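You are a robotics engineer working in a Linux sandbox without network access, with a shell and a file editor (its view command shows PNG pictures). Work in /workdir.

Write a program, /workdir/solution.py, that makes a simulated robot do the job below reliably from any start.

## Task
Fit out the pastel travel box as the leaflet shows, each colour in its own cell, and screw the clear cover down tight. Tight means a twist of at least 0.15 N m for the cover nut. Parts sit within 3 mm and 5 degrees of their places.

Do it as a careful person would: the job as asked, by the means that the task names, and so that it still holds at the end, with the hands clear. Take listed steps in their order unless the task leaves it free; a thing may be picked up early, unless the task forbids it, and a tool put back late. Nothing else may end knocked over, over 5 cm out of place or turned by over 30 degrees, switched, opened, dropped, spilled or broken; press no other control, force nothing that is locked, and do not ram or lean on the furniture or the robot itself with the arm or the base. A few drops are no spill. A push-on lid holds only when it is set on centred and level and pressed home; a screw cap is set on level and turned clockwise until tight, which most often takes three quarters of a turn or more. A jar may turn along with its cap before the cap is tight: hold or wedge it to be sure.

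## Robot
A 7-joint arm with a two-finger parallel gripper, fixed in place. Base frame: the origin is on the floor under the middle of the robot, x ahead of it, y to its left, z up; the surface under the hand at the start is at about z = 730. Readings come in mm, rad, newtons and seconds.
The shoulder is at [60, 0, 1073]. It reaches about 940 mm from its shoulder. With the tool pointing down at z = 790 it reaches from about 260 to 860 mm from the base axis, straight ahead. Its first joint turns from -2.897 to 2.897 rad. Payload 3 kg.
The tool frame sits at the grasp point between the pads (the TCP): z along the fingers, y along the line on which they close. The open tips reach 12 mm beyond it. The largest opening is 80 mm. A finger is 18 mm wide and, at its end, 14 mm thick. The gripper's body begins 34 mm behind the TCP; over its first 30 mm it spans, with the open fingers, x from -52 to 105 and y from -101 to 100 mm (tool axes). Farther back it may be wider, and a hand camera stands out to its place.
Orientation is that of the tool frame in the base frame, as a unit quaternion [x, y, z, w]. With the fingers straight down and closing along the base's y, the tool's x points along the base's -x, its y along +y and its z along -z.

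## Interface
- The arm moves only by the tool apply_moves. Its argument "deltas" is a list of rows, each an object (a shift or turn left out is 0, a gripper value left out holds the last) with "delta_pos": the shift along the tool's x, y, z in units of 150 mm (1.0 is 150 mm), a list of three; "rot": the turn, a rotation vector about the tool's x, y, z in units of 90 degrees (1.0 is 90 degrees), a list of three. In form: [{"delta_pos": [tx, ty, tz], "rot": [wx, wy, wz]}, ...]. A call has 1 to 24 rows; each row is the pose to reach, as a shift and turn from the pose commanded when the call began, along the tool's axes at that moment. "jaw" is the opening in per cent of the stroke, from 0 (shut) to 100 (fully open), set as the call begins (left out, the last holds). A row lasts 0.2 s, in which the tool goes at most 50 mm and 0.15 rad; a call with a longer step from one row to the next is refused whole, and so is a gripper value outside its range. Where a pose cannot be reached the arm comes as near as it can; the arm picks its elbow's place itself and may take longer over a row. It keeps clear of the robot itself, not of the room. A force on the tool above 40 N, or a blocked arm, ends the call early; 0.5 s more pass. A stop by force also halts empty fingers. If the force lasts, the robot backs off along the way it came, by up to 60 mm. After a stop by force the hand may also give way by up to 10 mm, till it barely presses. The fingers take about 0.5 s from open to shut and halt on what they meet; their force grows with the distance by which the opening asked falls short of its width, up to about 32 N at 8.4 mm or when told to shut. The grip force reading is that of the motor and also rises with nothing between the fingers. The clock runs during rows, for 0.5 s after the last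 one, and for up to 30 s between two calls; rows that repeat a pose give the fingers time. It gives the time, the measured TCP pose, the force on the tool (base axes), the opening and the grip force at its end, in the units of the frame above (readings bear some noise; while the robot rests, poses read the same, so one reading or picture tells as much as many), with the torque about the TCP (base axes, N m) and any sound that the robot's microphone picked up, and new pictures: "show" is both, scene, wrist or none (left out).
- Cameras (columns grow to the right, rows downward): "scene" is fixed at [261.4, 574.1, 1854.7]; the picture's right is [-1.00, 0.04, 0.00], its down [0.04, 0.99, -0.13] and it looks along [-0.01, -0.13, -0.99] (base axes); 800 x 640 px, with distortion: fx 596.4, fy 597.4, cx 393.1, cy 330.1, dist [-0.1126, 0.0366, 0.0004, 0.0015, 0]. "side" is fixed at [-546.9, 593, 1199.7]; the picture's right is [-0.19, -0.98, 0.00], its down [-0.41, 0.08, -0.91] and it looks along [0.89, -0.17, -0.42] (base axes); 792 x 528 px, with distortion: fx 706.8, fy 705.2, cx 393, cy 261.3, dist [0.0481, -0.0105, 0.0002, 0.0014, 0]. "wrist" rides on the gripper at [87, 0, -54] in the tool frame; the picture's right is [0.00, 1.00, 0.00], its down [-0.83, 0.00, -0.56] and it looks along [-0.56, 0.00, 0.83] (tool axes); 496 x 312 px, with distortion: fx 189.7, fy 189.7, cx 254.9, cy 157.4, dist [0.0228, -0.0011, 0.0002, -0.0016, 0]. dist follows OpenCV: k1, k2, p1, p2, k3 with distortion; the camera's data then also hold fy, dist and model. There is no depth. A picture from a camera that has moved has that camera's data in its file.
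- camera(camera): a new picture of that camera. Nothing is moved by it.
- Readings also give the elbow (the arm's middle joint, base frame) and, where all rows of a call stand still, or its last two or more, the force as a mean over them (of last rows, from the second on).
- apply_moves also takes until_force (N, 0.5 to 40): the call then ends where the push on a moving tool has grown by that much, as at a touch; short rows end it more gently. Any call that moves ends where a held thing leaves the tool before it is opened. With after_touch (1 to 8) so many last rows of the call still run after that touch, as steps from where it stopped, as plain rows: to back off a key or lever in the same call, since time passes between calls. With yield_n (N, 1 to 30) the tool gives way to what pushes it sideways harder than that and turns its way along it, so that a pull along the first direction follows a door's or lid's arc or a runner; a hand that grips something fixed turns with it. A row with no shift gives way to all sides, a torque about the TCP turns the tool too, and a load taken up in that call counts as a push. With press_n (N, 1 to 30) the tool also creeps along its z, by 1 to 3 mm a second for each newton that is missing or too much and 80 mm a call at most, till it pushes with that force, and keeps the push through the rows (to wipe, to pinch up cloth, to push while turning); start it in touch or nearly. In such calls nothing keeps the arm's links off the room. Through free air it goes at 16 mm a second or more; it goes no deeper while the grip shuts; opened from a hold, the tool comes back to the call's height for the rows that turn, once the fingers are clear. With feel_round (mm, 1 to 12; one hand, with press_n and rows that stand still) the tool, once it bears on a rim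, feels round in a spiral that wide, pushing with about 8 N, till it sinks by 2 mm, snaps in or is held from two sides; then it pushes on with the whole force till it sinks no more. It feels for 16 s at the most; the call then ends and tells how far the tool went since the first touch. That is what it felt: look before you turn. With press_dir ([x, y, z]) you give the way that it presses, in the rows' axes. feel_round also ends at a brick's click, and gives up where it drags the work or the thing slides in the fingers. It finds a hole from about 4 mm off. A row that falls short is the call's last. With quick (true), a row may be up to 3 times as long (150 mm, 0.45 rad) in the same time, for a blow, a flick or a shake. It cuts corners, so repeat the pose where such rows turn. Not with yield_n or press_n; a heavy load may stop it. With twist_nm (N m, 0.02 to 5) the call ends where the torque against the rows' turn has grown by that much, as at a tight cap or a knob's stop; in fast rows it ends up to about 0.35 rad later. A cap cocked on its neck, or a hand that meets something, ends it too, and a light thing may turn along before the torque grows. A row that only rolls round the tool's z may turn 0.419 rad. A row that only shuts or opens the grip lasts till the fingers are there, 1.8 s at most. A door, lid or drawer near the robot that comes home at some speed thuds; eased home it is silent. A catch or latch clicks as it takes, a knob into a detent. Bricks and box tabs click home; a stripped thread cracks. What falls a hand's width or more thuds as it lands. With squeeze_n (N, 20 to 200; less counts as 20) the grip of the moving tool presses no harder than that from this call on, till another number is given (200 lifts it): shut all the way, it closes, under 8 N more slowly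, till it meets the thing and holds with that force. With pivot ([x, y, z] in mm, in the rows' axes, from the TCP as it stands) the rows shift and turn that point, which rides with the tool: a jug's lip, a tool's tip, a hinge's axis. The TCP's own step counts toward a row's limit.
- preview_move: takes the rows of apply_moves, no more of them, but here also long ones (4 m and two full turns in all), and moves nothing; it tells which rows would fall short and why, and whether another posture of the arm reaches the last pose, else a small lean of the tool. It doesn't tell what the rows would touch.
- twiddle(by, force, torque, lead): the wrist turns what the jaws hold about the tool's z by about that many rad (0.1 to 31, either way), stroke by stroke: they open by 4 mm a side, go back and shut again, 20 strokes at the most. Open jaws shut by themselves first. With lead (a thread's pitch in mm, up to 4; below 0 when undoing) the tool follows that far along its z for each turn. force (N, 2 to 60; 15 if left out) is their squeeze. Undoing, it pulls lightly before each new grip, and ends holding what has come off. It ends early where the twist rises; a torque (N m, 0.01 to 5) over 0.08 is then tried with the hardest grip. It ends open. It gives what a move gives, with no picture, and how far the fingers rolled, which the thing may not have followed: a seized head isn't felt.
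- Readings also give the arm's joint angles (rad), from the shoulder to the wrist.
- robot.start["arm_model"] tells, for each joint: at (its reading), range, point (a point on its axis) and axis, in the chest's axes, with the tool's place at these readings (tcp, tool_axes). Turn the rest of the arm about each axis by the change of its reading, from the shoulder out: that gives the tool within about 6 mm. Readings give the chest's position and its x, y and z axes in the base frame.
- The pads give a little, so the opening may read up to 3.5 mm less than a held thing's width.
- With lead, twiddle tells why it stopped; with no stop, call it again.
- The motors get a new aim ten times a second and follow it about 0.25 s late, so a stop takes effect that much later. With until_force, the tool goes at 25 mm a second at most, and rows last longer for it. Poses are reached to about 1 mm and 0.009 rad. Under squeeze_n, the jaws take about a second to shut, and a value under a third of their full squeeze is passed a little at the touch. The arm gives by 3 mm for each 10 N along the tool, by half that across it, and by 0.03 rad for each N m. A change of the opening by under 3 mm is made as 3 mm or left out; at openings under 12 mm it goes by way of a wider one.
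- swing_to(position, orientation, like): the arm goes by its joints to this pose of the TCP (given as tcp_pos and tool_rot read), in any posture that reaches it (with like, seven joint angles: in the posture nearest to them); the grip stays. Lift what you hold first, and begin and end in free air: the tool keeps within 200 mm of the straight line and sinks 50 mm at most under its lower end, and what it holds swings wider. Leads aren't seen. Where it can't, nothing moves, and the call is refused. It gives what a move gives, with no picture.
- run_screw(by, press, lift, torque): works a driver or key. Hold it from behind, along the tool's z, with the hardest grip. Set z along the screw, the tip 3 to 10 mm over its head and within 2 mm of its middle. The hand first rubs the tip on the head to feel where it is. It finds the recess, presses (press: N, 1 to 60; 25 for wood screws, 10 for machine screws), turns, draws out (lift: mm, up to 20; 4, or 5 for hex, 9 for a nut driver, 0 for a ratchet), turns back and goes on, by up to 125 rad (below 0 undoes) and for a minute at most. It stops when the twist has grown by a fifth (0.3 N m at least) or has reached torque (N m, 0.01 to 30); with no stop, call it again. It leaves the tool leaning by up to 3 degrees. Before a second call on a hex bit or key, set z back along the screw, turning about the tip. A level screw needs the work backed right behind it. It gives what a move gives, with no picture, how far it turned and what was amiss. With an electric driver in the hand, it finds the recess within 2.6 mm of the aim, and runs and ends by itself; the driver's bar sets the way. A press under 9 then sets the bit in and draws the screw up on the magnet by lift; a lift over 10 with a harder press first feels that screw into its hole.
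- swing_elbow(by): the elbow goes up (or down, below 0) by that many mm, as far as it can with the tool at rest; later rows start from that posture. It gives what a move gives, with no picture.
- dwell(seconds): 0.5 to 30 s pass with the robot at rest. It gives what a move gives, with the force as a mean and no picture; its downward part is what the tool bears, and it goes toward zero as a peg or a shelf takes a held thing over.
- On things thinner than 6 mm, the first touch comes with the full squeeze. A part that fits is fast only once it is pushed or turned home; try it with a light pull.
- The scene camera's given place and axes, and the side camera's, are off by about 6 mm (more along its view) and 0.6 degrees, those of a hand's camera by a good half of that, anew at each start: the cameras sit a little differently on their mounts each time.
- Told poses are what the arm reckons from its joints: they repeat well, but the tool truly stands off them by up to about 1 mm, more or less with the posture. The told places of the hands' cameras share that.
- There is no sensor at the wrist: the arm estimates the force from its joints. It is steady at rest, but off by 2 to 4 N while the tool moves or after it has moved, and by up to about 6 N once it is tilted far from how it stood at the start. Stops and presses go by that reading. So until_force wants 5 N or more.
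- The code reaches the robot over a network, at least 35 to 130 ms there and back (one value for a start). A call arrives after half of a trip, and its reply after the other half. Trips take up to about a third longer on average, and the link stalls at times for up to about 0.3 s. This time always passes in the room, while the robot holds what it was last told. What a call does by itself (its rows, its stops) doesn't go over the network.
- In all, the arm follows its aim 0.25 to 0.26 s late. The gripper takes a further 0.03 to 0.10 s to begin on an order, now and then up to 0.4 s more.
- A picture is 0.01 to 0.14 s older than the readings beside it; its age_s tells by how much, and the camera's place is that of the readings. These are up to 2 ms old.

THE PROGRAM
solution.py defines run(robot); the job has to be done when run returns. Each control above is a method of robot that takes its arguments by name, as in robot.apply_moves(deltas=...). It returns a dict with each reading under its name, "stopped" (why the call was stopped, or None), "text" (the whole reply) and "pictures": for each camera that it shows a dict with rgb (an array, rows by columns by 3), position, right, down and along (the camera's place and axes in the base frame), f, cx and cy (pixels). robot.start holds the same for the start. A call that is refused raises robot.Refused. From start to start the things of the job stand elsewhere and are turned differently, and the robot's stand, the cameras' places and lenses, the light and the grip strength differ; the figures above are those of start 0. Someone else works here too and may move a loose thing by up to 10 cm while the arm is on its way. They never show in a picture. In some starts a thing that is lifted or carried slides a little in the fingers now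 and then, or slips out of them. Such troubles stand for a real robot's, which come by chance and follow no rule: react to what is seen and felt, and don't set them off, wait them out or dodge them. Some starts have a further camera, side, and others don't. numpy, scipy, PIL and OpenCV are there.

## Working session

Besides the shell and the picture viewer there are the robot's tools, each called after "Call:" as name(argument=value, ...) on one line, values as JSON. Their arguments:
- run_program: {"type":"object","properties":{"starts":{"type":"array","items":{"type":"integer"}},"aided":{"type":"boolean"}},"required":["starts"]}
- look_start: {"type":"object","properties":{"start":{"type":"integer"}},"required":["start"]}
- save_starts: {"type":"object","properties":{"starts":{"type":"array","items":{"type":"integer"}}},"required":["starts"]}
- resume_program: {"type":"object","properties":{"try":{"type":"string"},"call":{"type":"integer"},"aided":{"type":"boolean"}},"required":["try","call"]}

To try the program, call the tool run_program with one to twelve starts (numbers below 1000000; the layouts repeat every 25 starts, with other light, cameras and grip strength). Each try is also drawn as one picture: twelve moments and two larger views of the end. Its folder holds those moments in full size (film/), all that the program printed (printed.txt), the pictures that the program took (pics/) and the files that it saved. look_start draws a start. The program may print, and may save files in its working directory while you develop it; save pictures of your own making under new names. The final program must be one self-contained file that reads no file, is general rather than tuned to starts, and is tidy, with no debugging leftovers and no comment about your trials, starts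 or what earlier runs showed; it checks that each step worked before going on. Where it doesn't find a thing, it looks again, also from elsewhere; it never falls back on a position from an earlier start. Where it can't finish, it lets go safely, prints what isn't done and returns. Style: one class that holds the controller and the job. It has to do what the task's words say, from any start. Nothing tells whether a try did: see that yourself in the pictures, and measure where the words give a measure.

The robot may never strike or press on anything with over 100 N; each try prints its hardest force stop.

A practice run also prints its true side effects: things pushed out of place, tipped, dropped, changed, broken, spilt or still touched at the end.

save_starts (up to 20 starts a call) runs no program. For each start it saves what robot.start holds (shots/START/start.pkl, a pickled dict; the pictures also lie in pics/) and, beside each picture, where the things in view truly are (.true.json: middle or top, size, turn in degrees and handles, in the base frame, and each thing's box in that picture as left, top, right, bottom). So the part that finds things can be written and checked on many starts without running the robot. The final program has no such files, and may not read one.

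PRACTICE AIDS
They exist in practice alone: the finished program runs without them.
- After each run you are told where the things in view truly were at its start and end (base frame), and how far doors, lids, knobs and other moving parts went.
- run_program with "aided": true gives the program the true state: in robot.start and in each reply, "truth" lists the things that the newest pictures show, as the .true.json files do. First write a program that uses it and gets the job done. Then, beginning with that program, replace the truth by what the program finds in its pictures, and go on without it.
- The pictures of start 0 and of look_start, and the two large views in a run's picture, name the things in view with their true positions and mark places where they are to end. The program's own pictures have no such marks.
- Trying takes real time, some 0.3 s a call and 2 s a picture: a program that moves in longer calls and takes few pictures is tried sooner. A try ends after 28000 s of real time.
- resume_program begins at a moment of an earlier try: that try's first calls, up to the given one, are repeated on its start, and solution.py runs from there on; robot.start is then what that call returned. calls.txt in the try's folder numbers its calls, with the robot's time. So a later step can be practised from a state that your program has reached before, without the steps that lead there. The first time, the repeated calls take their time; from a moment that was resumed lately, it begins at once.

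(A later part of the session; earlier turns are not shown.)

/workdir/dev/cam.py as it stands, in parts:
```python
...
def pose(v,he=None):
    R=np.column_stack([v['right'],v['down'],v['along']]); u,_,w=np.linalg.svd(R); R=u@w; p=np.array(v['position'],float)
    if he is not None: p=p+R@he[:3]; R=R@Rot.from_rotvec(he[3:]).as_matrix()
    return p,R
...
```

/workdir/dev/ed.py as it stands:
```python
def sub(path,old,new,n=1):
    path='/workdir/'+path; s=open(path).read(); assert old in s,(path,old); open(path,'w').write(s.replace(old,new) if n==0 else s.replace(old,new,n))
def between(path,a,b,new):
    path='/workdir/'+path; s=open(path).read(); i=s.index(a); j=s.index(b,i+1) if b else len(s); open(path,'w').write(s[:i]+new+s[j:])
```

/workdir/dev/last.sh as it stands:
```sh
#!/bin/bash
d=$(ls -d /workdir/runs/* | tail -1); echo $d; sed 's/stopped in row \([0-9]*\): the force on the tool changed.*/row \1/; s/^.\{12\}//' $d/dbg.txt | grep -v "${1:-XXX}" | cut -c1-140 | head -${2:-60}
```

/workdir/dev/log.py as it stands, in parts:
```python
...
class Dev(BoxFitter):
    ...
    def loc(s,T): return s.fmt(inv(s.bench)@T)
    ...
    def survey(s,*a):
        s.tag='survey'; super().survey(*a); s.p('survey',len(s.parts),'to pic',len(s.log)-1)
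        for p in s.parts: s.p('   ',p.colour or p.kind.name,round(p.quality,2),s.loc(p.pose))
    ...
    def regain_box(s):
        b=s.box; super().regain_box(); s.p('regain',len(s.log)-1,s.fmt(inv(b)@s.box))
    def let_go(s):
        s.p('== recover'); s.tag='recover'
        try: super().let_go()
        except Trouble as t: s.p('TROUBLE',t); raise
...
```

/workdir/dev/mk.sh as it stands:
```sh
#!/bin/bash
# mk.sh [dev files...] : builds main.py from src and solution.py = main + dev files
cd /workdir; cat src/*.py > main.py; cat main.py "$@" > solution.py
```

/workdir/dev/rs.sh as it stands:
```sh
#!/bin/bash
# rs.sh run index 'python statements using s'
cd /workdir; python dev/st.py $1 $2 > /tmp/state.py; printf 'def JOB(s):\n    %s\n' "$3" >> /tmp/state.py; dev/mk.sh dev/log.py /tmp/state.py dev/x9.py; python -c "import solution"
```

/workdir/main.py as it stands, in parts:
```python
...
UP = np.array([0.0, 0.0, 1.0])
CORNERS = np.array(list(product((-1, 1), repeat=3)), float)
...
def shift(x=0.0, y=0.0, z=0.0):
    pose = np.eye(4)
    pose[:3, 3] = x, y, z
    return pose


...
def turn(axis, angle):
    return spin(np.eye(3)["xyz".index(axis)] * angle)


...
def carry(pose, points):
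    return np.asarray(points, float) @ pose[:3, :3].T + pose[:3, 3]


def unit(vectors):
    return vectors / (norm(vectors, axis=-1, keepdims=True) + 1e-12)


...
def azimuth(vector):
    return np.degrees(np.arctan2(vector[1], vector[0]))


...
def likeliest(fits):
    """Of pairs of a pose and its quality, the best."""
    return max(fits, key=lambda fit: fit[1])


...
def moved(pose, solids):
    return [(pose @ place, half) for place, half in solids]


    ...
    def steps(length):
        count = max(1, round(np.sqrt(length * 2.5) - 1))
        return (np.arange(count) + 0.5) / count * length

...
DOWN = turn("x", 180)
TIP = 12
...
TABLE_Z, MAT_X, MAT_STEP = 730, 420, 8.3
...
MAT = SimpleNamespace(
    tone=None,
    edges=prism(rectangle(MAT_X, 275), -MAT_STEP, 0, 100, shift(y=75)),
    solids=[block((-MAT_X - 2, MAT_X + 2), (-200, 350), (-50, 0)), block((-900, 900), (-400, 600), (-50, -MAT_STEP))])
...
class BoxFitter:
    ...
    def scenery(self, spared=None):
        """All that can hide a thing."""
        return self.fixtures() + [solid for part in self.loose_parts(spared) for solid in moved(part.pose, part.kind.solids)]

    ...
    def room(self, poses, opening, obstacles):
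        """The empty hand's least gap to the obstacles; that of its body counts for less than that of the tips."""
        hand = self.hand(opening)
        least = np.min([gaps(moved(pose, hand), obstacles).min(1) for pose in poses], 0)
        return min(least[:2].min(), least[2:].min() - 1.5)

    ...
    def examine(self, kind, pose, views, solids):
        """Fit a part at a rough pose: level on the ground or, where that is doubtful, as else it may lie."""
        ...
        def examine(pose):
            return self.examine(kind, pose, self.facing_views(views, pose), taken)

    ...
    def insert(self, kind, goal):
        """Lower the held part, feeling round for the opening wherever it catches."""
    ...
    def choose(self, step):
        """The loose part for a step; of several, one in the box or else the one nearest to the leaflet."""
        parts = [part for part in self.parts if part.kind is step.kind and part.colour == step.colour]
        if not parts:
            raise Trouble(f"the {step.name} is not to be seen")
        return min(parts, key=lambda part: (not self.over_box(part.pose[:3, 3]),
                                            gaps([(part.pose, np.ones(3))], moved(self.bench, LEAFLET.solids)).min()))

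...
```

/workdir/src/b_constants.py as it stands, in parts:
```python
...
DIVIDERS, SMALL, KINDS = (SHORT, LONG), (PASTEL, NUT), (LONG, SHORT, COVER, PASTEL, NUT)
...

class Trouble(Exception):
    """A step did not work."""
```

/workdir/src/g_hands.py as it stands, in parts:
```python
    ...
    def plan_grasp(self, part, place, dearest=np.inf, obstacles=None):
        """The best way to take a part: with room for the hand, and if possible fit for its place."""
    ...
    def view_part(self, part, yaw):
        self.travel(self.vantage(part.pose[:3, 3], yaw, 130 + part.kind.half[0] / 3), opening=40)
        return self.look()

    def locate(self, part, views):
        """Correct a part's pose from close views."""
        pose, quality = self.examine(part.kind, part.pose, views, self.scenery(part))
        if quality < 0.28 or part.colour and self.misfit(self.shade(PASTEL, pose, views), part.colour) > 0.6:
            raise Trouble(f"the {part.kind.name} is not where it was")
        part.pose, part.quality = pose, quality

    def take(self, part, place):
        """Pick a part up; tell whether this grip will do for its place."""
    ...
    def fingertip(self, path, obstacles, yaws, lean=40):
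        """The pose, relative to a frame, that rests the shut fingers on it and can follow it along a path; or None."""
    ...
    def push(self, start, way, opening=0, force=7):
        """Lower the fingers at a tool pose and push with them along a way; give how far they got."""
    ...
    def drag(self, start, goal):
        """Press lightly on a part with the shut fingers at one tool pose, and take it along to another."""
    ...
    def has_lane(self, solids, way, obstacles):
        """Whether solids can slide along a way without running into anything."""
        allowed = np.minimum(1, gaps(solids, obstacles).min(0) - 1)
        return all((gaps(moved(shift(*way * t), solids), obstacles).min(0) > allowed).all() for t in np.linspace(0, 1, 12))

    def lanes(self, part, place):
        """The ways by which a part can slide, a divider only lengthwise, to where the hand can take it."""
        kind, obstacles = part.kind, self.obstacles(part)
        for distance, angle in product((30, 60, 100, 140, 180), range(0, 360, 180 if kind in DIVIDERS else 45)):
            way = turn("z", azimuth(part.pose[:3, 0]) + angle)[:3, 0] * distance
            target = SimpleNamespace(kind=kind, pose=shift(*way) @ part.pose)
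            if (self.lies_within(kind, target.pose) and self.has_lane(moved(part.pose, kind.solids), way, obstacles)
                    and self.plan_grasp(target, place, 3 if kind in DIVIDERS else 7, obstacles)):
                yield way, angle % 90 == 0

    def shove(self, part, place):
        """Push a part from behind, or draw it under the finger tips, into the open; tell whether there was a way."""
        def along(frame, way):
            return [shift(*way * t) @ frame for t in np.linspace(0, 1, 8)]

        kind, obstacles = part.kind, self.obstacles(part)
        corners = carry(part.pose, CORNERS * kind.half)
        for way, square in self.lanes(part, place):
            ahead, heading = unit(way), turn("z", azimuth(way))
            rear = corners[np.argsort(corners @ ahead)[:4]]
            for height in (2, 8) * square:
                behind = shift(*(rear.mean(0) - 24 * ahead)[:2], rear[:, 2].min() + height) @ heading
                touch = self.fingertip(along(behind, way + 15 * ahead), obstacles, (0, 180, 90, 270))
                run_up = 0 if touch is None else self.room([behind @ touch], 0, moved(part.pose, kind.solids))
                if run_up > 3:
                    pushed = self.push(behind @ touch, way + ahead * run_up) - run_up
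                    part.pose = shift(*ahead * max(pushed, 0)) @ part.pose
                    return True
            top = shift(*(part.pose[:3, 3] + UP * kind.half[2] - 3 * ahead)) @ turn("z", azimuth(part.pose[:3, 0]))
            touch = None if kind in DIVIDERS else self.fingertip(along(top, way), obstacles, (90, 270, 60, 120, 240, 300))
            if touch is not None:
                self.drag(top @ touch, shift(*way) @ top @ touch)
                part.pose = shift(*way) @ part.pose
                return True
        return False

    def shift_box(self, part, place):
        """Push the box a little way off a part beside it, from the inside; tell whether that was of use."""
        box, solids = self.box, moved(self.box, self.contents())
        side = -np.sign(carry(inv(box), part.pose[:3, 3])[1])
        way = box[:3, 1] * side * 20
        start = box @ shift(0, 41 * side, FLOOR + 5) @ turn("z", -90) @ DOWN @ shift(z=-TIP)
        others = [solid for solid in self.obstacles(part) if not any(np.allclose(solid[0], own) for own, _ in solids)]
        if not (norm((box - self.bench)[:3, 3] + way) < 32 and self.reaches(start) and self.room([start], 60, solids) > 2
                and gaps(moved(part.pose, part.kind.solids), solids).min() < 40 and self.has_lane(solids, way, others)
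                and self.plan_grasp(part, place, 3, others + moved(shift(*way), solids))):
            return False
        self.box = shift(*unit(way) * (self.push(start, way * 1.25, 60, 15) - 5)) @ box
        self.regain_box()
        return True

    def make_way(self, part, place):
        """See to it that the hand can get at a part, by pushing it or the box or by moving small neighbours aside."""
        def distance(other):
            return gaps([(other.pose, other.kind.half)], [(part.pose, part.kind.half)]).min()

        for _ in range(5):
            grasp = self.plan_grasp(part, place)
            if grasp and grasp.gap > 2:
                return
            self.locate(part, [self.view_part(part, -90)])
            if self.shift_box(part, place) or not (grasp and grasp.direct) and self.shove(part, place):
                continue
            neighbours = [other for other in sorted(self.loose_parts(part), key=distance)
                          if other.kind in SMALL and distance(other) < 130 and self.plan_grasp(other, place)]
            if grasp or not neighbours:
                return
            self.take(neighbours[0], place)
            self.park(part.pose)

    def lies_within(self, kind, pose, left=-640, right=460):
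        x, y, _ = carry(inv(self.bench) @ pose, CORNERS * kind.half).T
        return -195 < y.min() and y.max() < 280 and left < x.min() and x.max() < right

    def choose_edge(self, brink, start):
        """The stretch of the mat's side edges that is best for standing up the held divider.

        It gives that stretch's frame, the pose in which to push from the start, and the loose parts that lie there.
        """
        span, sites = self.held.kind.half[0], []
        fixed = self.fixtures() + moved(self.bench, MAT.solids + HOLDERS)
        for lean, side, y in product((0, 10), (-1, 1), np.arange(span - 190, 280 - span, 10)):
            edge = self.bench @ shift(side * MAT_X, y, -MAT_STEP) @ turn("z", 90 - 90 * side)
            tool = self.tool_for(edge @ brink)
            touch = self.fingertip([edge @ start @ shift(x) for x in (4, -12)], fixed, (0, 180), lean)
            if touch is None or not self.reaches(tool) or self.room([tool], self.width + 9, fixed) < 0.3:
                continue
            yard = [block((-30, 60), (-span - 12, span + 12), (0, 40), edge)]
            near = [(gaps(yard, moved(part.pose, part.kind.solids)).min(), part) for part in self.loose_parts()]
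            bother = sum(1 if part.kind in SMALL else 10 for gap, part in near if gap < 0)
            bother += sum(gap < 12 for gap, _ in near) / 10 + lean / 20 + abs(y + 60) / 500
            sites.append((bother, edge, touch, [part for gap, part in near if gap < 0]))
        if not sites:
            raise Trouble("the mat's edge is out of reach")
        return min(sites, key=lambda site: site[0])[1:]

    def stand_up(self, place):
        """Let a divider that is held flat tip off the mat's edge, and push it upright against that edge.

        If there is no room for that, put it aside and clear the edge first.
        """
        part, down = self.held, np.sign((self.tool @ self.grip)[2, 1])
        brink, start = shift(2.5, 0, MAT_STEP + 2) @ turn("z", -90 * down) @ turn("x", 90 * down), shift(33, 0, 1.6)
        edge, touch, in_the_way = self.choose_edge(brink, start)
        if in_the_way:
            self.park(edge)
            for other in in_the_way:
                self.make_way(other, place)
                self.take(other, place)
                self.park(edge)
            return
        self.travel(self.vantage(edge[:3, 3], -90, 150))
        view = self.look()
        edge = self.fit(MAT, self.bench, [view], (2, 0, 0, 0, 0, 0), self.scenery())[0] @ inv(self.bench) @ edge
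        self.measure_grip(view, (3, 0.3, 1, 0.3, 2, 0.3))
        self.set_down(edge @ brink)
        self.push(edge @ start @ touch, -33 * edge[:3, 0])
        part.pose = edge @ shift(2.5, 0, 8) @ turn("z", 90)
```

```bash
cd /workdir && python - <<'E'
import sys; sys.path.insert(0,'dev')
from ed import *
between('src/g_hands.py','    def lanes(self','    def shift_box','''    def lanes(self, part, place):
        """The ways by which a part can slide, if on its edge only lengthwise, to where the hand can take it."""
        kind, obstacles, on_edge = part.kind, self.obstacles(part), stands_on_edge(part)
        for distance, angle in product((30, 60, 100, 140, 180), range(0, 360, 180 if on_edge else 45)):
            way = turn("z", azimuth(part.pose[:3, 0]) + angle)[:3, 0] * distance
            target = SimpleNamespace(kind=kind, pose=shift(*way) @ part.pose)
            if (self.lies_within(kind, target.pose) and self.has_lane(moved(part.pose, kind.solids), way, obstacles)
                    and self.plan_grasp(target, place, 3 if on_edge else 8, obstacles)):
                yield way, angle % 90 == 0

    def shove(self, part, place):
        """Push a part from behind, or draw it under the finger tips, into the open; tell whether there was a way."""
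        def along(frame, way):
            return [shift(*way * t) @ frame for t in np.linspace(0, 1, 8)]

        kind, obstacles = part.kind, self.obstacles(part)
        corners = carry(part.pose, CORNERS * kind.half)
        for way, square in self.lanes(part, place):
            ahead, heading = unit(way), turn("z", azimuth(way))
            rear = corners[np.argsort(corners @ ahead)[:4]]
            for height in (2, 8) * square:
                behind = shift(*(rear.mean(0) - 24 * ahead)[:2], rear[:, 2].min() + height) @ heading
                touch = self.fingertip(along(behind, way + 15 * ahead), obstacles, (0, 180, 90, 270))
                run_up = 0 if touch is None else self.room([behind @ touch], 0, moved(part.pose, kind.solids))
                if run_up > 3 and behind[2, 3] < rear[:, 2].max() - 1:
                    pushed = self.push(behind @ touch, way + ahead * run_up) - run_up
                    part.pose = shift(*ahead * max(pushed, 0)) @ part.pose
                    return True
            top = shift(*(part.pose[:3, 3] + UP * kind.half.min() - 3 * ahead)) @ turn("z", azimuth(part.pose[:3, 0]))
            touch = self.fingertip(along(top, way), obstacles, (90, 270, 60, 120, 240, 300))
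            if touch is not None and not stands_on_edge(part):
                self.drag(top @ touch, shift(*way) @ top @ touch)
                part.pose = shift(*way) @ part.pose
                return True
        return False

''')
sub('src/g_hands.py','''            if grasp and grasp.gap > 2:
''','''            if grasp and (grasp.gap > 2 or part.kind in DIVIDERS and not stands_on_edge(part)):
''')
sub('src/b_constants.py','''class Trouble(''','''def stands_on_edge(part):
    return part.kind in DIVIDERS and abs(part.pose[2, 2]) > 0.7


class Trouble(''')
E
cat dev/st.py; grep -n '== ' runs/058*/dbg.txt | head; head -3 runs/058*/calls.txt; wc -l runs/058*/calls.txt
```

```text
# st.py run index -> prints STATE=... for a resume
import sys,pickle,numpy as np
S=pickle.load(open('/workdir/runs/'+sys.argv[1]+'/states.pkl','rb'))[int(sys.argv[2])]
def c(x):
    if isinstance(x,np.ndarray): return x.tolist()
    if isinstance(x,(list,tuple)): return [c(y) for y in x]
    if isinstance(x,np.generic): return x.item()
    return x
print('\nSTATE=',{k:c(v) for k,v in S.items()}); print('call',S['call'],'done',sum(S['done']),file=sys.stderr)
1:   0  500.7  == 4 long divider real 0
40:  93  690.6  == recover
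61: 145  762.4  == 4 long divider real 268
88: 194  902.8  == recover
109: 246  980.2  == 4 long divider real 463
115: 248 1009.4  == recover
136: 300 1084.4  == 4 long divider real 555
142: 302 1116.3  == recover
163: 354 1190.0  == 4 long divider real 643
169: 356 1214.5  == recover
1 0.8 s apply_moves
2 1.6 s apply_moves
3 1.6 s camera
722 runs/058_start112/calls.txt
```

```bash
cd /workdir && cat dev/x9.py; sed -n 1,200p dev/log.py | head -120; dev/rs.sh 058_start112 1 's.persist(s.install,s.steps[4])'
```

```text
def run(robot):
    s=Dev(robot); s.restore(STATE)
    try: JOB(s)
    except Exception: s.p(traceback.format_exc()[-200:].replace('\n',' ')); print('failed')
    finally: s.save()


import pickle, time, traceback
np.set_printoptions(precision=1,suppress=True,linewidth=200)
class Dev(BoxFitter):
    def __init__(s,robot):
        s.log=[]; s.tag=''; s.t0=time.time(); s.time=0; s.calls=0; s.dbg=open('dbg.txt','w',buffering=1); s.states=[]; s.depth=0; super().__init__(robot); s.calls=0
    def p(s,*a): print(f'{s.calls:4d} {s.time:6.1f}',' '*s.depth,*a,file=s.dbg)
    def note(s,r):
        s.time=r['time_s']; s.reply=r; s.calls+=1; super().note(r); getattr(s,'ws',[]).append(s.width)
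        snd=[l for l in r['text'].split('\n') if 'sound' in l.lower()]
        if s.bench is not None and (r['stopped'] or snd or 'strokes' in r): s.p('STOP' if r['stopped'] else 'note',s.inb(s.tool),'F',s.box[:3,:3].T@s.force,'w',s.width,(r['stopped'] or '')[:90],snd or '',r.get('fingers rolled',''))
        return r
    def look(s,camera='wrist'):
        o=s.robot.camera(camera=camera); s.calls+=1; p=o['pictures'][camera]; v=s.view_of(p,camera=='wrist'); v.n=len(s.log)
        s.log.append(dict(p,tool=s.tool,width=s.width,cam=camera,tag=s.tag,truth=o.get('truth'),time=s.time,box=s.box,grip=s.grip,held=s.held and s.held.kind.name,done=[t.done for t in s.steps])); return v
    def fmt(s,L): return f"[{L[0,3]:.1f} {L[1,3]:.1f} {L[2,3]:.1f} | {azimuth(L[:3,0]):.1f} p{np.degrees(np.arcsin(np.clip(L[2,0],-1,1))):.1f} r{np.degrees(np.arctan2(L[2,1],abs(L[2,2]))):.1f}]"
    def loc(s,T): return s.fmt(inv(s.bench)@T)
    def inb(s,T): return s.fmt(inv(s.box)@T)
    def save(s):
        pickle.dump(dict(log=s.log,box=s.box,bench=s.bench,lens=s.lens,white=s.white,start={k:v for k,v in s.robot.start.items() if k!='pictures'}),open('log.pkl','wb'))
    def snap(s):
        s.states.append(dict(call=s.calls,box=s.box,bench=s.bench,lens=s.lens,white=s.white,aim=s.aim,done=[t.done for t in s.steps],parts=[(p.kind.name,p.colour,p.pose,p.quality) for p in s.parts]))
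        pickle.dump(s.states,open('states.pkl','wb'))
    def fit(s,kind,pose,views,*a,**k):
        r=super().fit(kind,pose,views,*a,**k); s.q0=getattr(s,'q',0); s.q=r[1]; return r
    def settle(s,g):
        e=inv(g)@s.tool; c=s.calls; super().settle(g)
        if s.calls>c and (norm(e[:3,3])>2 or abs(s.joints[2])>.6): s.p('settle',s.loc(g),e[:3,3],rotation_of(e),s.joints)
    def find_box(s):
        super().find_box(); s.p('box',s.loc(s.box),'lens',s.lens[:3,3],rotation_of(s.lens))
    def push(s,a,way,*o):
        s.p('push',s.loc(a),s.bench[:3,:3].T@way); r=super().push(a,way,*o); s.p('pushed',round(r,1)); return r
    def survey(s,*a):
        s.tag='survey'; super().survey(*a); s.p('survey',len(s.parts),'to pic',len(s.log)-1)
        for p in s.parts: s.p('   ',p.colour or p.kind.name,round(p.quality,2),s.loc(p.pose))
    def plan_grasp(s,*a):
        t=time.time(); g=super().plan_grasp(*a); s.gt=time.time()-t
        if g: s.g=g
        elif len(a)<3: s.p('no grasp',s.loc(a[0].pose),round(s.gt,1))
        return g
    def drag(s,a,b):
        s.p('drag',s.loc(a),'->',s.loc(b)); return super().drag(a,b)
    def locate(s,part,views):
        try: super().locate(part,views)
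        finally: s.p('locate',[v.n for v in views],part.colour or '',s.loc(part.pose),round(part.quality,2))
    def take(s,part,place):
        s.tag='take'
        try: return super().take(part,place)
        finally:
            if hasattr(s,'g'): s.p('take',s.loc(s.g.tool),f'gap {s.g.gap:.1f} cost {s.g.cost:.1f} direct {s.g.direct} t {s.gt:.1f} w {s.width}',s.fmt(s.grip) if s.held else '')
    def fit_box(s,pose,view,spread):
        p,q=super().fit_box(pose,view,spread); s.p('box',[view.n],s.fmt(inv(s.box)@p),round(s.q0,2),round(s.q,2),'LOW'*int(q<.3)); return p,q
    def measure_grip(s,view,*a):
        r=super().measure_grip(view,*a); s.p('grip',view.n,s.fmt(s.grip),round(s.q0,2),round(s.q,2),round(r,1)); return r
    def present(s,step):
        s.tag='present'; g=super().present(step); s.p('goal',s.inb(g),'off',s.fmt(inv(g)@s.tool)); return g
    def wrench(s,w):
        s.ws=[]; a=s.inb(s.tool); j=s.joints[6]; r=super().wrench(w); s.p('wrench',r,a,*s.ws,'j7',round(j,1),round(s.joints[6],1),'F',s.force); return r
    def press(s,*a):
        r=super().press(*a); s.p('proud',round(r,1)); return r
    def deviation(s,step):
        s.tag='inspect'; r=np.eye(4)
        try: r=super().deviation(step); return r
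        finally: s.p('inspect',len(s.log)-1,s.fmt(r),round(s.q,2),step.colour or '')
    def spot_in_cell(s,*a):
        r=super().spot_in_cell(*a); s.q=r[0]; return r
    def follow(s,path,**o):
        r=super().follow(path,**o)
        if r=='the arm fell short': s.p('SHORT',s.loc(path[-1]),'at',s.loc(s.tool),s.joints,[l for l in s.reply['text'].split('\n') if 'row' in l][:2])
        return r
    def restore(s,S):
        s.box,s.bench,s.lens,s.white,s.aim=(np.array(S[k]) for k in ('box','bench','lens','white','aim'))
        for t,d in zip(s.steps,S['done']): t.done=d
        s.parts=[SimpleNamespace(kind=[k for k in KINDS if k.name==n][0],colour=c,pose=np.array(p),quality=q) for n,c,p,q in S['parts']]
    def unwind(s):
        j=s.joints; super().unwind()
        if abs(j[2])>1.2: s.p('UNWIND',j,s.joints)
    def set_down(s,pose):
        s.p('set down',s.loc(pose)); super().set_down(pose)
    def install(s,step):
        s.snap(); s.p('==',s.steps.index(step) if False else [t is step for t in s.steps].index(True),step.colour or step.kind.name,f'real {time.time()-s.t0:.0f}'); s.depth=2
        try: super().install(step)
        except Trouble as t: s.p('TROUBLE',t); raise
        finally: s.depth=0
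    def regain_box(s):
        b=s.box; super().regain_box(); s.p('regain',len(s.log)-1,s.fmt(inv(b)@s.box))
    def let_go(s):
        s.p('== recover'); s.tag='recover'
        try: super().let_go()
        except Trouble as t: s.p('TROUBLE',t); raise
def run(robot):
    s=Dev(robot)
    try: s.work()
    except Exception: s.p(traceback.format_exc()); raise
    finally: s.save(); print('done',sum(t.done for t in s.steps),'real',round(time.time()-s.t0))call 145 done 4
```

Call:
resume_program(try="058_start112", call=456)

```text
start 112: the program ran to its end; ended at 1564 s after 432 calls; force stops 0; side effects: none; picture: runs/059_start112/film.png
truly, at the start (base frame, mm): pastel travel box middle [465.0, 422.0, 764.0], turned -45.0 degrees; short divider middle [400.0, 763.0, 747.0], turned -95.0 degrees; short divider middle [521.0, 547.0, 747.0], turned -45.0 degrees; short divider middle [629.0, 439.0, 747.0], turned -45.0 degrees; long divider middle [392.0, 265.0, 747.0], turned 123.0 degrees; long divider middle [387.0, 345.0, 747.0], turned -45.0 degrees; jumbo pastel middle [268.0, 414.0, 748.0], turned -48.0 degrees; jumbo pastel middle [130.0, 794.0, 739.0], turned -49.0 degrees; jumbo pastel middle [333.0, 595.0, 748.0], turned -113.0 degrees; jumbo pastel middle [204.0, 555.0, 748.0], turned 15.0 degrees; jumbo pastel middle [134.0, 525.0, 748.0], turned 176.0 degrees; jumbo pastel middle [363.0, 663.0, 748.0], turned 104.0 degrees; jumbo pastel middle [212.0, 730.0, 748.0], turned -129.0 degrees; jumbo pastel middle [281.0, 762.0, 748.0], turned -144.0 degrees; jumbo pastel middle [49.0, 710.0, 739.0], turned -176.0 degrees; jumbo pastel middle [229.0, 820.0, 739.0], turned -123.0 degrees
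truly, at the end (base frame, mm): pastel travel box middle [478.0, 445.0, 764.0], turned -40.0 degrees; short divider middle [533.0, 413.0, 755.0], turned -129.0 degrees; short divider middle [435.0, 494.0, 755.0], turned 51.0 degrees; short divider middle [484.0, 453.0, 755.0], turned 51.0 degrees; long divider middle [472.0, 438.0, 755.0], turned -40.0 degrees; long divider middle [496.0, 468.0, 755.0], turned -40.0 degrees; jumbo pastel middle [268.0, 414.0, 748.0], turned -48.0 degrees; jumbo pastel middle [352.0, 337.0, 748.0], turned -49.0 degrees; jumbo pastel middle [333.0, 595.0, 748.0], turned -113.0 degrees; jumbo pastel middle [204.0, 555.0, 748.0], turned 15.0 degrees; jumbo pastel middle [134.0, 525.0, 748.0], turned 176.0 degrees; jumbo pastel middle [363.0, 663.0, 748.0], turned 104.0 degrees; jumbo pastel middle [493.0, 223.0, 748.0], turned -159.0 degrees; jumbo pastel middle [281.0, 762.0, 748.0], turned -144.0 degrees; jumbo pastel middle [395.0, 294.0, 748.0], turned -145.0 degrees; jumbo pastel middle [225.0, 493.0, 748.0], turned -63.0 degrees
```

```bash
cd /workdir && dev/last.sh 'box \[\|STOP\|^     [a-z]* 0\.' 150 | cut -c1-120
```

```text
/workdir/runs/059_start112
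 == 4 long divider real 0
   no grasp [-427.4 -59.9 -5.1 | 89.8 p0.2 r77.9] 1.0
   SHORT [-427.4 -20.5 100.0 | -90.0 p10.0 r0.0] at [-412.0 -20.7 99.9 | -89.8 p10.0 r-0.3] [ 1.5  0.9 -0.1  1.3  0.2  1
   TROUBLE the way was cut short (the arm fell short)
 == recover
 settle [-8.4 78.9 179.5 | -90.0 p20.0 r0.0] [ 1.7 -0.9  0.8] [-0.2 -0.1  0.1] [ 1.   0.8 -0.2  1.2  0.2  1.5 -0.1]
 regain 0 [0.3 0.4 0.0 | 0.1 p0.0 r0.0]
 survey 16 to pic 24
     long divider 0.61 [-0.9 -97.9 2.7 | 0.4 p-0.0 r-86.0]
 == 4 long divider real 89
   locate [25]  [-0.6 -98.3 2.5 | 0.3 p-0.0 r-90.0] 0.69
   locate [25, 26]  [-0.6 -98.1 2.6 | 0.2 p-0.1 r-90.0] 0.7
   take [-0.6 -98.3 13.5 | 0.3 p-0.0 r-0.0] gap 1.5 cost 7.1 direct False t 3.0 w 15.1 [-0.5 0.0 11.3 | 0.0 p0.0 r90.0]
   grip 27 [-1.4 -1.0 11.0 | -0.1 p-0.1 r89.9] 0.66 0.62 1.6
   set down [-422.5 -60.0 2.0 | -90.0 p0.0 r-90.0]
   push [-453.0 -60.0 5.3 | -0.0 p0.0 r0.0] [33. -0.  0.]
   pushed 7.4
   locate [28]  [-427.4 -59.7 -5.4 | -90.2 p0.1 r-88.7] 0.67
   no grasp [-427.4 -59.7 -5.4 | -90.2 p0.1 r-88.7] 2.0
   take [-423.7 -106.0 14.7 | -90.0 p0.0 r-3.0] gap 3.1 cost 1.9 direct True t 2.0 w 40.0 
   TROUBLE the hand cannot get at the long divider
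 == recover
 regain 29 [-0.1 0.0 0.0 | 0.0 p0.0 r0.0]
 survey 16 to pic 53
     long divider 0.58 [-427.6 -60.5 -5.1 | 89.7 p0.3 r77.2]
 == 4 long divider real 246
   no grasp [-427.6 -60.5 -5.1 | 89.7 p0.3 r77.2] 1.9
   locate [54]  [-427.4 -59.9 -6.2 | 89.7 p0.0 r90.0] 0.67
   drag [-431.2 -59.9 9.1 | -0.3 p-10.0 r0.0] -> [-461.2 -59.7 9.1 | -0.3 p-10.0 r0.0]
   locate [55]  [-456.2 -60.1 -6.1 | 89.8 p-0.0 r90.0] 0.71
   locate [55, 56]  [-456.8 -60.0 -6.4 | 89.8 p0.1 r90.0] 0.63
   take [-456.2 -60.1 4.9 | -90.2 p0.0 r-0.0] gap 1.2 cost 7.5 direct False t 1.9 w 15.1 [0.3 0.0 10.9 | 180.0 p0.0 r-90
   grip 57 [0.2 -1.1 10.2 | 179.8 p-0.0 r-89.9] 0.65 0.62 1.6
   set down [-422.5 -60.0 2.0 | 90.0 p0.0 r90.0]
   push [-453.0 -60.0 5.3 | -0.0 p0.0 r0.0] [33. -0.  0.]
   pushed 7.8
   locate [58]  [-427.1 -60.5 -5.4 | -90.2 p0.1 r-88.3] 0.66
   no grasp [-427.1 -60.5 -5.4 | -90.2 p0.1 r-88.3] 1.7
   take [-423.7 -106.0 14.7 | -90.0 p0.0 r-3.0] gap 3.1 cost 1.9 direct True t 1.7 w 40.0 
   TROUBLE the hand cannot get at the long divider
 == recover
 regain 59 [-0.1 -0.0 0.0 | 0.0 p0.0 r0.0]
 survey 16 to pic 83
     long divider 0.54 [-427.7 -60.7 -4.8 | 89.7 p0.2 r77.1]
 == 4 long divider real 436
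   no grasp [-427.7 -60.7 -4.8 | 89.7 p0.2 r77.1] 1.5
   locate [84]  [-427.5 -60.4 -6.2 | 89.7 p0.0 r90.0] 0.68
   drag [-431.3 -60.3 9.2 | -0.3 p-10.0 r0.0] -> [-461.3 -60.2 9.2 | -0.3 p-10.0 r0.0]
   locate [85]  [-456.8 -60.5 -6.0 | 89.9 p-0.0 r90.0] 0.72
   locate [85, 86]  [-457.0 -60.4 -6.3 | 89.8 p0.0 r90.0] 0.7
   take [-456.8 -60.5 5.0 | -90.1 p0.0 r-0.0] gap 1.2 cost 7.5 direct False t 1.6 w 15.1 [-0.1 0.0 11.3 | 180.0 p0.0 r-9
   grip 87 [-0.3 -0.8 10.5 | -180.0 p-0.2 r-89.9] 0.65 0.63 1.5
   set down [-422.5 -60.0 2.0 | 90.0 p0.0 r90.0]
   push [-453.0 -60.0 5.3 | -0.0 p0.0 r0.0] [33. -0.  0.]
   pushed 7.8
   locate [88]  [-427.1 -60.1 -5.4 | -90.2 p0.1 r-88.7] 0.66
   no grasp [-427.1 -60.1 -5.4 | -90.2 p0.1 r-88.7] 2.1
   take [-423.7 -106.0 14.7 | -90.0 p0.0 r-3.0] gap 3.1 cost 1.9 direct True t 2.1 w 40.0 
   TROUBLE the hand cannot get at the long divider
 == recover
 regain 89 [0.0 0.1 0.0 | -0.0 p0.0 r0.0]
 survey 16 to pic 113
     long divider 0.58 [-427.7 -60.7 -5.2 | 89.7 p0.3 r76.8]
 == 4 long divider real 618
   no grasp [-427.7 -60.7 -5.2 | 89.7 p0.3 r76.8] 1.1
   locate [114]  [-427.9 -60.1 -6.2 | 89.7 p0.1 r90.0] 0.67
   drag [-431.6 -60.1 9.2 | -0.3 p-10.0 r0.0] -> [-461.6 -59.9 9.2 | -0.3 p-10.0 r0.0]
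   locate [115]  [-456.0 -60.2 -6.0 | 89.8 p-0.0 r90.0] 0.7
   locate [115, 116]  [-456.1 -60.0 -6.1 | 89.8 p0.0 r90.0] 0.7
   take [-456.0 -60.2 5.0 | -90.2 p0.0 r-0.0] gap 1.3 cost 7.4 direct False t 1.2 w 15.1 [0.5 0.0 11.0 | 180.0 p0.0 r-90
   grip 117 [0.5 -0.9 10.7 | -180.0 p-0.0 r-89.9] 0.66 0.63 1.1
   set down [-422.5 -60.0 2.0 | 90.0 p0.0 r90.0]
   push [-453.0 -60.0 5.3 | -0.0 p0.0 r0.0] [33. -0.  0.]
   pushed 7.5
   locate [118]  [-427.0 -59.8 -5.4 | -90.2 p0.2 r-88.7] 0.66
   no grasp [-427.0 -59.8 -5.4 | -90.2 p0.2 r-88.7] 2.1
   take [-423.7 -106.0 14.7 | -90.0 p0.0 r-3.0] gap 3.1 cost 1.9 direct True t 2.1 w 40.0 
   TROUBLE the hand cannot get at the long divider
 == recover
 regain 119 [-0.1 -0.2 0.0 | 0.0 p0.0 r0.0]
 survey 16 to pic 143
     long divider 0.57 [-427.9 -59.8 -5.3 | 89.9 p0.0 r78.2]
 == 4 long divider real 759
   no grasp [-427.9 -59.8 -5.3 | 89.9 p0.0 r78.2] 1.5
   locate [144]  [-428.0 -59.6 -6.2 | 89.7 p0.0 r90.0] 0.68
   drag [-431.8 -59.6 9.1 | -0.3 p-10.0 r0.0] -> [-461.8 -59.5 9.1 | -0.3 p-10.0 r0.0]
   locate [145]  [-456.8 -58.8 -6.0 | 89.8 p-0.0 r90.0] 0.72
   locate [145, 146]  [-456.9 -58.8 -6.1 | 89.7 p0.1 r90.0] 0.7
   take [-456.8 -58.8 5.0 | -90.2 p0.0 r-0.0] gap 1.3 cost 7.4 direct False t 1.5 w 15.1 [-0.1 0.0 10.6 | 180.0 p0.0 r-9
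   grip 147 [-0.2 -0.7 9.9 | 179.9 p-0.0 r-89.9] 0.67 0.66 1.0
   set down [-422.5 -60.0 2.0 | 90.0 p0.0 r90.0]
   push [-453.0 -60.0 5.3 | -0.0 p0.0 r0.0] [33. -0.  0.]
   pushed 19.4
   locate [148]  [-423.0 -60.1 0.7 | -90.2 p-0.1 r-9.3] 0.66
   locate [148, 149]  [-423.1 -60.2 0.5 | -90.2 p0.0 r-10.1] 0.49
   take [-427.6 -106.1 13.5 | -90.2 p-0.1 r-8.7] gap 3.0 cost 2.0 direct True t 0.8 w 3.0 [-46.1 -0.0 12.5 | 0.0 p0.0 r-
   grip 150 [-46.8 0.3 12.5 | 0.2 p0.1 r0.0] 0.44 0.45 1.0
   grip 151 [-46.8 0.1 12.4 | 0.0 p0.2 r0.0] 0.53 0.56 0.5
   goal [-46.7 -19.1 29.5 | -180.0 p0.2 r-0.0] off [-0.1 0.1 -25.2 | -0.2 p0.2 r0.1]
   proud -0.1
   proud 0.0
   inspect 152 [0.0 0.0 -0.0 | -0.0 p0.0 r-0.0] 0.75 
```

```bash
cd /workdir && python - <<'E'
import sys; sys.path.insert(0,'dev')
from ed import *
sub('src/g_hands.py','''        """Let a divider that is held flat tip off the mat's edge, and push it upright against that edge.
''','''        """Lay a divider that is held flat over the mat's edge, and fold it down that edge with the finger tips.
''')
sub('src/g_hands.py','''shift(2.5, 0, MAT_STEP + 2) @ turn("z", -90 * down) @ turn("x", 90 * down), shift(33, 0, 1.6)''','''shift(-0.7, 0, MAT_STEP + 2) @ turn("z", -90 * down) @ turn("x", 90 * down), shift(14.7, 0, 1.6)''')
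sub('src/g_hands.py','''for x in (4, -12)], fixed, (0, 180), lean)''','''for x in (0, -2)], fixed, (0, 180), lean)''')
sub('src/g_hands.py','''-33 * edge[:3, 0])''','''-4 * edge[:3, 0])''')
E
cat > /tmp/job.py <<'E'
def JOB(s):
    step=s.steps[IDX]; s.depth=2
    s.regain_box(); s.survey(step); part=s.choose(step)
    fit=s.fit
    for delta in DELTAS:
        def biased(kind,pose,*a,**k):
            p,q=fit(kind,pose,*a,**k)
            if kind is MAT: s.p('mat',s.loc(p)); p=p@shift(-delta)
            return p,q
        for _ in range(3):
            s.make_way(part,step.place); s.take(part,step.place)
            s.fit=biased; s.stand_up(step.place); s.fit=fit
            if stands_on_edge(part): break
        s.locate(part,[s.view_part(part,-90)])
        s.p('RESULT',delta,s.loc(part.pose))
        if stands_on_edge(part):
            y=carry(inv(s.bench),part.pose[:3,3])[1]
            st=s.bench@shift(-400,y,4+TIP)@DOWN
            s.push(st,s.bench[:3,0]*-30)
            part.pose=s.bench@shift(-434,y,-6.3)@turn('z',90)@turn('x',90)
            best=None
            v=[s.view_part(part,-90)]
            part.pose=likeliest(s.examine(part.kind,s.bench@shift(x,y,-6.3)@turn('z',90)@turn('x',r),v,s.scenery(part)) for x in (-430,-436,-442,-448) for r in (90,-90))[0]
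            s.p('knocked',s.loc(part.pose))
E
python dev/st.py 058_start112 1 > /tmp/state.py; echo "IDX=4; DELTAS=(0,0,1,-1,2,-1.6)" >> /tmp/state.py; dev/mk.sh dev/log.py /tmp/state.py /tmp/job.py dev/x9.py; python -c "import solution"
```

```text
call 145 done 4
```

Call:
resume_program(try="058_start112", call=456)

```text
start 112: the program ran to its end; ended at 766 s after 1 calls; force stops 0; side effects: none; picture: runs/060_start112/film.png
truly, at the start (base frame, mm): pastel travel box middle [465.0, 422.0, 764.0], turned -45.0 degrees; short divider middle [400.0, 763.0, 747.0], turned -95.0 degrees; short divider middle [521.0, 547.0, 747.0], turned -45.0 degrees; short divider middle [629.0, 439.0, 747.0], turned -45.0 degrees; long divider middle [392.0, 265.0, 747.0], turned 123.0 degrees; long divider middle [387.0, 345.0, 747.0], turned -45.0 degrees; jumbo pastel middle [268.0, 414.0, 748.0], turned -48.0 degrees; jumbo pastel middle [130.0, 794.0, 739.0], turned -49.0 degrees; jumbo pastel middle [333.0, 595.0, 748.0], turned -113.0 degrees; jumbo pastel middle [204.0, 555.0, 748.0], turned 15.0 degrees; jumbo pastel middle [134.0, 525.0, 748.0], turned 176.0 degrees; jumbo pastel middle [363.0, 663.0, 748.0], turned 104.0 degrees; jumbo pastel middle [212.0, 730.0, 748.0], turned -129.0 degrees; jumbo pastel middle [281.0, 762.0, 748.0], turned -144.0 degrees; jumbo pastel middle [49.0, 710.0, 739.0], turned -176.0 degrees; jumbo pastel middle [229.0, 820.0, 739.0], turned -123.0 degrees
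truly, at the end (base frame, mm): pastel travel box middle [478.0, 446.0, 764.0], turned -40.0 degrees; short divider middle [533.0, 413.0, 755.0], turned -130.0 degrees; short divider middle [434.0, 494.0, 755.0], turned 50.0 degrees; short divider middle [484.0, 454.0, 755.0], turned 50.0 degrees; long divider middle [402.0, 360.0, 741.0], turned 135.0 degrees; long divider middle [496.0, 468.0, 755.0], turned -40.0 degrees; jumbo pastel middle [268.0, 414.0, 748.0], turned -48.0 degrees; jumbo pastel middle [352.0, 337.0, 748.0], turned -49.0 degrees; jumbo pastel middle [333.0, 595.0, 748.0], turned -113.0 degrees; jumbo pastel middle [204.0, 555.0, 748.0], turned 15.0 degrees; jumbo pastel middle [134.0, 525.0, 748.0], turned 176.0 degrees; jumbo pastel middle [363.0, 663.0, 748.0], turned 104.0 degrees; jumbo pastel middle [493.0, 223.0, 748.0], turned -159.0 degrees; jumbo pastel middle [281.0, 762.0, 748.0], turned -144.0 degrees; jumbo pastel middle [395.0, 294.0, 748.0], turned -145.0 degrees; jumbo pastel middle [225.0, 493.0, 748.0], turned -63.0 degrees
failed
```

```bash
cd /workdir && dev/last.sh 'box \[\|^     [a-z]* 0\.' 150 | cut -c1-300; cat runs/060*/dbg.txt | tail -3 | cut -c1-400;  sed -n '450,460p' runs/058*/calls.txt
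```

```text
/workdir/runs/060_start112
   SHORT [-8.4 78.9 179.5 | -90.0 p20.0 r0.0] at [6.6 78.4 182.0 | -90.1 p19.8 r-0.3] [ 1.   0.8 -0.3  1.3  0.2  1.5 -0.1] []
   ^^^^^^^^^^^^^^^^^^^^^^^^^^^^^^^^^^^^^^   File "solution.py", line 433, in travel     raise Trouble(f"the way was cut short ({stopped})") 
   1  766.3    SHORT [-8.4 78.9 179.5 | -90.0 p20.0 r0.0] at [6.6 78.4 182.0 | -90.1 p19.8 r-0.3] [ 1.   0.8 -0.3  1.3  0.2  1.5 -0.1] []
   1  766.3    ^^^^^^^^^^^^^^^^^^^^^^^^^^^^^^^^^^^^^^   File "solution.py", line 433, in travel     raise Trouble(f"the way was cut short ({stopped})") <run_path>.Trouble: the way was cut short (the arm fell short) 
450 756.0 s camera
451 759.5 s apply_moves
452 759.6 s camera
453 761.0 s apply_moves
454 761.0 s camera
455 762.4 s apply_moves
456 762.4 s camera
457 794.4 s apply_moves
458 795.2 s swing_to
459 795.3 s camera
460 803.5 s apply_moves
```

```bash
cd /workdir && sed -i 's/    step=s.steps\[IDX\]; s.depth=2/    step=s.steps[IDX]; s.depth=2; s.aim=s.tool.copy()/' /tmp/job.py; dev/mk.sh dev/log.py /tmp/state.py /tmp/job.py dev/x9.py; python -c "import solution"
```

```text
(no output)
```

Call:
resume_program(try="058_start112", call=456)

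```text
start 112: the program ran to its end; ended at 875 s after 63 calls; force stops 0; side effects: none; picture: runs/061_start112/film.png
truly, at the start (base frame, mm): pastel travel box middle [465.0, 422.0, 764.0], turned -45.0 degrees; short divider middle [400.0, 763.0, 747.0], turned -95.0 degrees; short divider middle [521.0, 547.0, 747.0], turned -45.0 degrees; short divider middle [629.0, 439.0, 747.0], turned -45.0 degrees; long divider middle [392.0, 265.0, 747.0], turned 123.0 degrees; long divider middle [387.0, 345.0, 747.0], turned -45.0 degrees; jumbo pastel middle [268.0, 414.0, 748.0], turned -48.0 degrees; jumbo pastel middle [130.0, 794.0, 739.0], turned -49.0 degrees; jumbo pastel middle [333.0, 595.0, 748.0], turned -113.0 degrees; jumbo pastel middle [204.0, 555.0, 748.0], turned 15.0 degrees; jumbo pastel middle [134.0, 525.0, 748.0], turned 176.0 degrees; jumbo pastel middle [363.0, 663.0, 748.0], turned 104.0 degrees; jumbo pastel middle [212.0, 730.0, 748.0], turned -129.0 degrees; jumbo pastel middle [281.0, 762.0, 748.0], turned -144.0 degrees; jumbo pastel middle [49.0, 710.0, 739.0], turned -176.0 degrees; jumbo pastel middle [229.0, 820.0, 739.0], turned -123.0 degrees
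truly, at the end (base frame, mm): pastel travel box middle [478.0, 446.0, 764.0], turned -40.0 degrees; short divider middle [533.0, 413.0, 755.0], turned -130.0 degrees; short divider middle [434.0, 494.0, 755.0], turned 50.0 degrees; short divider middle [484.0, 454.0, 755.0], turned 50.0 degrees; long divider middle [128.0, 689.0, 736.0], turned 45.0 degrees; long divider middle [496.0, 468.0, 755.0], turned -40.0 degrees; jumbo pastel middle [268.0, 414.0, 748.0], turned -48.0 degrees; jumbo pastel middle [352.0, 337.0, 748.0], turned -49.0 degrees; jumbo pastel middle [333.0, 595.0, 748.0], turned -113.0 degrees; jumbo pastel middle [204.0, 555.0, 748.0], turned 15.0 degrees; jumbo pastel middle [134.0, 525.0, 748.0], turned 176.0 degrees; jumbo pastel middle [363.0, 663.0, 748.0], turned 104.0 degrees; jumbo pastel middle [493.0, 223.0, 748.0], turned -159.0 degrees; jumbo pastel middle [281.0, 762.0, 748.0], turned -144.0 degrees; jumbo pastel middle [395.0, 294.0, 748.0], turned -145.0 degrees; jumbo pastel middle [225.0, 493.0, 748.0], turned -63.0 degrees
failed
```

```bash
cd /workdir && dev/last.sh 'box \[\|^ *[0-9. ]* [a-z]* 0\.\|locate' 150 | cut -c1-130
```

```text
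/workdir/runs/061_start112
   regain 0 [0.4 0.3 0.0 | 0.1 p0.0 r0.0]
   survey 16 to pic 24
       long divider 0.61 [-0.7 -97.9 2.7 | 0.4 p-0.1 r-86.0]
   take [-0.7 -98.4 13.4 | 0.3 p-0.0 r0.0] gap 1.4 cost 7.3 direct False t 2.7 w 15.1 [0.3 0.0 10.7 | 0.0 p0.0 r90.0]
   mat [0.0 0.0 0.0 | 0.0 p0.0 r0.0]
   grip 27 [-0.6 -0.9 10.2 | 0.0 p0.1 r89.9] 0.65 0.61 1.6
   set down [-419.3 -60.0 2.0 | -90.0 p0.0 r-90.0]
   STOP [-417.4 -48.6 31.0 | -95.2 p0.3 r-0.0] F [-0.9  1.3 -0.6] w 0.0 stopped in row 6: the held thing left the tool; the comman
   ~~~~~~~~~~~~~~^^^^^^   File "solution.py", line 1080, in set_down     raise Trouble(f"something is in the way of the {part.kind
```

```bash
cd /workdir && cat > /tmp/job.py <<'E'
def JOB(s):
    step=s.steps[IDX]; s.depth=2; s.aim=s.tool.copy()
    s.regain_box(); s.survey(step); part=s.choose(step)
    fit=s.fit
    def refind(y):
        part.pose=s.bench@shift(-430,y,-6.3)@turn('z',90)@turn('x',90)
        v=[s.view_part(part,-90)]
        part.pose=likeliest(s.examine(part.kind,s.bench@shift(x,y,-5)@turn('z',90)@turn('x',r),v,s.scenery(part)) for x in (-418,-424,-430,-436,-442,-448) for r in (90,-90))[0]
        s.p('refound',s.loc(part.pose))
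    def knock(y):
        s.push(s.bench@shift(-400,y,2+TIP)@DOWN,s.bench[:3,0]*-30); refind(y)
    for delta in DELTAS:
        def biased(kind,pose,*a,**k):
            p,q=fit(kind,pose,*a,**k)
            if kind is MAT: s.p('mat',s.loc(p)); p=p@shift(-delta)
            return p,q
        try:
            for _ in range(3):
                s.make_way(part,step.place); s.take(part,step.place)
                s.fit=biased; s.stand_up(step.place); s.fit=fit
                if stands_on_edge(part): break
            y=carry(inv(s.bench),part.pose[:3,3])[1]
            s.locate(part,[s.view_part(part,-90)])
            s.p('RESULT',delta,s.loc(part.pose))
            if stands_on_edge(part): knock(y)
        except Trouble as t:
            s.fit=fit; s.p('TROUBLE',t); s.let_go(); s.survey(); part=s.choose(step)
            x,y,z=carry(inv(s.bench),part.pose[:3,3])
            if abs(x+422)<5: knock(y)
E
dev/mk.sh dev/log.py /tmp/state.py /tmp/job.py dev/x9.py; python -c "import solution"
```

```text
(no output)
```

Call:
resume_program(try="058_start112", call=456)

```text
start 112: the program ran to its end; ended at 1180 s after 251 calls; force stops 0; side effects: none; picture: runs/062_start112/film.png
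truly, at the start (base frame, mm): pastel travel box middle [465.0, 422.0, 764.0], turned -45.0 degrees; short divider middle [400.0, 763.0, 747.0], turned -95.0 degrees; short divider middle [521.0, 547.0, 747.0], turned -45.0 degrees; short divider middle [629.0, 439.0, 747.0], turned -45.0 degrees; long divider middle [392.0, 265.0, 747.0], turned 123.0 degrees; long divider middle [387.0, 345.0, 747.0], turned -45.0 degrees; jumbo pastel middle [268.0, 414.0, 748.0], turned -48.0 degrees; jumbo pastel middle [130.0, 794.0, 739.0], turned -49.0 degrees; jumbo pastel middle [333.0, 595.0, 748.0], turned -113.0 degrees; jumbo pastel middle [204.0, 555.0, 748.0], turned 15.0 degrees; jumbo pastel middle [134.0, 525.0, 748.0], turned 176.0 degrees; jumbo pastel middle [363.0, 663.0, 748.0], turned 104.0 degrees; jumbo pastel middle [212.0, 730.0, 748.0], turned -129.0 degrees; jumbo pastel middle [281.0, 762.0, 748.0], turned -144.0 degrees; jumbo pastel middle [49.0, 710.0, 739.0], turned -176.0 degrees; jumbo pastel middle [229.0, 820.0, 739.0], turned -123.0 degrees
truly, at the end (base frame, mm): pastel travel box middle [478.0, 446.0, 764.0], turned -40.0 degrees; short divider middle [533.0, 413.0, 755.0], turned -130.0 degrees; short divider middle [434.0, 494.0, 755.0], turned 50.0 degrees; short divider middle [484.0, 454.0, 755.0], turned 50.0 degrees; long divider middle [129.0, 686.0, 737.0], turned -135.0 degrees; long divider middle [496.0, 468.0, 755.0], turned -40.0 degrees; jumbo pastel middle [268.0, 414.0, 748.0], turned -48.0 degrees; jumbo pastel middle [352.0, 337.0, 748.0], turned -49.0 degrees; jumbo pastel middle [333.0, 595.0, 748.0], turned -113.0 degrees; jumbo pastel middle [204.0, 555.0, 748.0], turned 15.0 degrees; jumbo pastel middle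 [134.0, 525.0, 748.0], turned 176.0 degrees; jumbo pastel middle [363.0, 663.0, 748.0], turned 104.0 degrees; jumbo pastel middle [493.0, 223.0, 748.0], turned -159.0 degrees; jumbo pastel middle [281.0, 762.0, 748.0], turned -144.0 degrees; jumbo pastel middle [395.0, 294.0, 748.0], turned -145.0 degrees; jumbo pastel middle [225.0, 493.0, 748.0], turned -63.0 degrees
failed
```

```bash
cd /workdir && dev/last.sh 'box \[\|^ *[0-9. ]* [a-z]* 0\.\|locate\|  take\|  push \|no grasp' 150 | cut -c1-130
```

```text
/workdir/runs/062_start112
   regain 0 [0.4 0.3 0.0 | 0.1 p0.0 r0.0]
   survey 16 to pic 24
       long divider 0.59 [-0.8 -97.9 2.6 | 0.4 p-0.0 r-85.3]
   mat [-0.0 0.0 0.0 | 0.0 p0.0 r0.0]
   grip 27 [-1.4 -0.7 10.7 | 0.1 p0.1 r89.9] 0.67 0.64 1.6
   set down [-419.3 -60.0 2.0 | -90.0 p0.0 r-90.0]
   STOP [-417.6 -49.1 13.5 | -95.0 p0.2 r0.1] F [-0.7 -0.9  0.6] w 15.1 row 5
   STOP [-432.5 -46.7 12.8 | -4.9 p0.2 r-0.1] F [-0.9 -0.5  1.8] w 0.0 row 9
   TROUBLE the fingers met something on their way down
   == recover
   survey 16 to pic 45
       long divider 0.45 [-421.3 -60.2 -2.4 | 89.8 p0.1 r65.4]
   pushed 29.1
   refound [-440.5 -59.3 -6.2 | 90.1 p0.0 r90.0]
   drag [-438.5 -61.6 7.7 | 0.1 p0.0 r0.0] -> [-459.8 -40.5 7.7 | 0.1 p0.0 r0.0]
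   STOP [-436.2 -47.9 8.2 | -5.0 p0.0 r0.0] F [-1.6 -0.1  1. ] w 0.0 row 8
   mat [0.0 0.0 0.0 | -0.0 p0.0 r0.0]
   grip 50 [0.3 -1.0 10.2 | 180.0 p-0.1 r-89.9] 0.65 0.6 1.4
   set down [-419.3 -60.0 2.0 | 90.0 p0.0 r90.0]
   STOP [-433.2 -46.0 10.2 | -5.3 p0.3 r0.0] F [-1.6 -0.3 -0.6] w 0.0 row 9
   TROUBLE the fingers met something on their way down
   == recover
   survey 16 to pic 68
       long divider 0.53 [-421.8 -60.1 0.6 | 89.9 p0.1 r11.3]
   pushed 30.3
   refound [-433.4 -60.1 -6.2 | 89.9 p0.0 r-90.0]
   drag [-437.3 -65.5 9.1 | -150.1 p10.0 r0.0] -> [-458.5 -44.2 9.1 | -150.1 p10.0 r0.0]
   STOP [-435.2 -51.8 9.5 | -155.2 p9.8 r0.1] F [-0.9  0.3  1.9] w 0.0 row 8
   mat [0.0 0.0 0.0 | -0.0 p0.0 r0.0]
   grip 73 [0.7 -0.6 11.1 | 180.0 p-0.1 r89.9] 0.68 0.67 0.8
   set down [-420.3 -60.0 2.0 | -90.0 p0.0 r-90.0]
   STOP [-417.8 -47.8 14.0 | 85.0 p-0.0 r0.1] F [-0.3 -0.9  0.6] w 15.1 row 5
   STOP [-434.0 -45.9 10.4 | -5.2 p0.1 r-0.1] F [-1.1 -0.4  0.1] w 0.0 row 9
   TROUBLE the fingers met something on their way down
   == recover
   survey 15 to pic 91
                                  ~~~~~~~~^^^^^^   File "solution.py", line 1388, in choose     raise Trouble(f"the {step.name} is
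```

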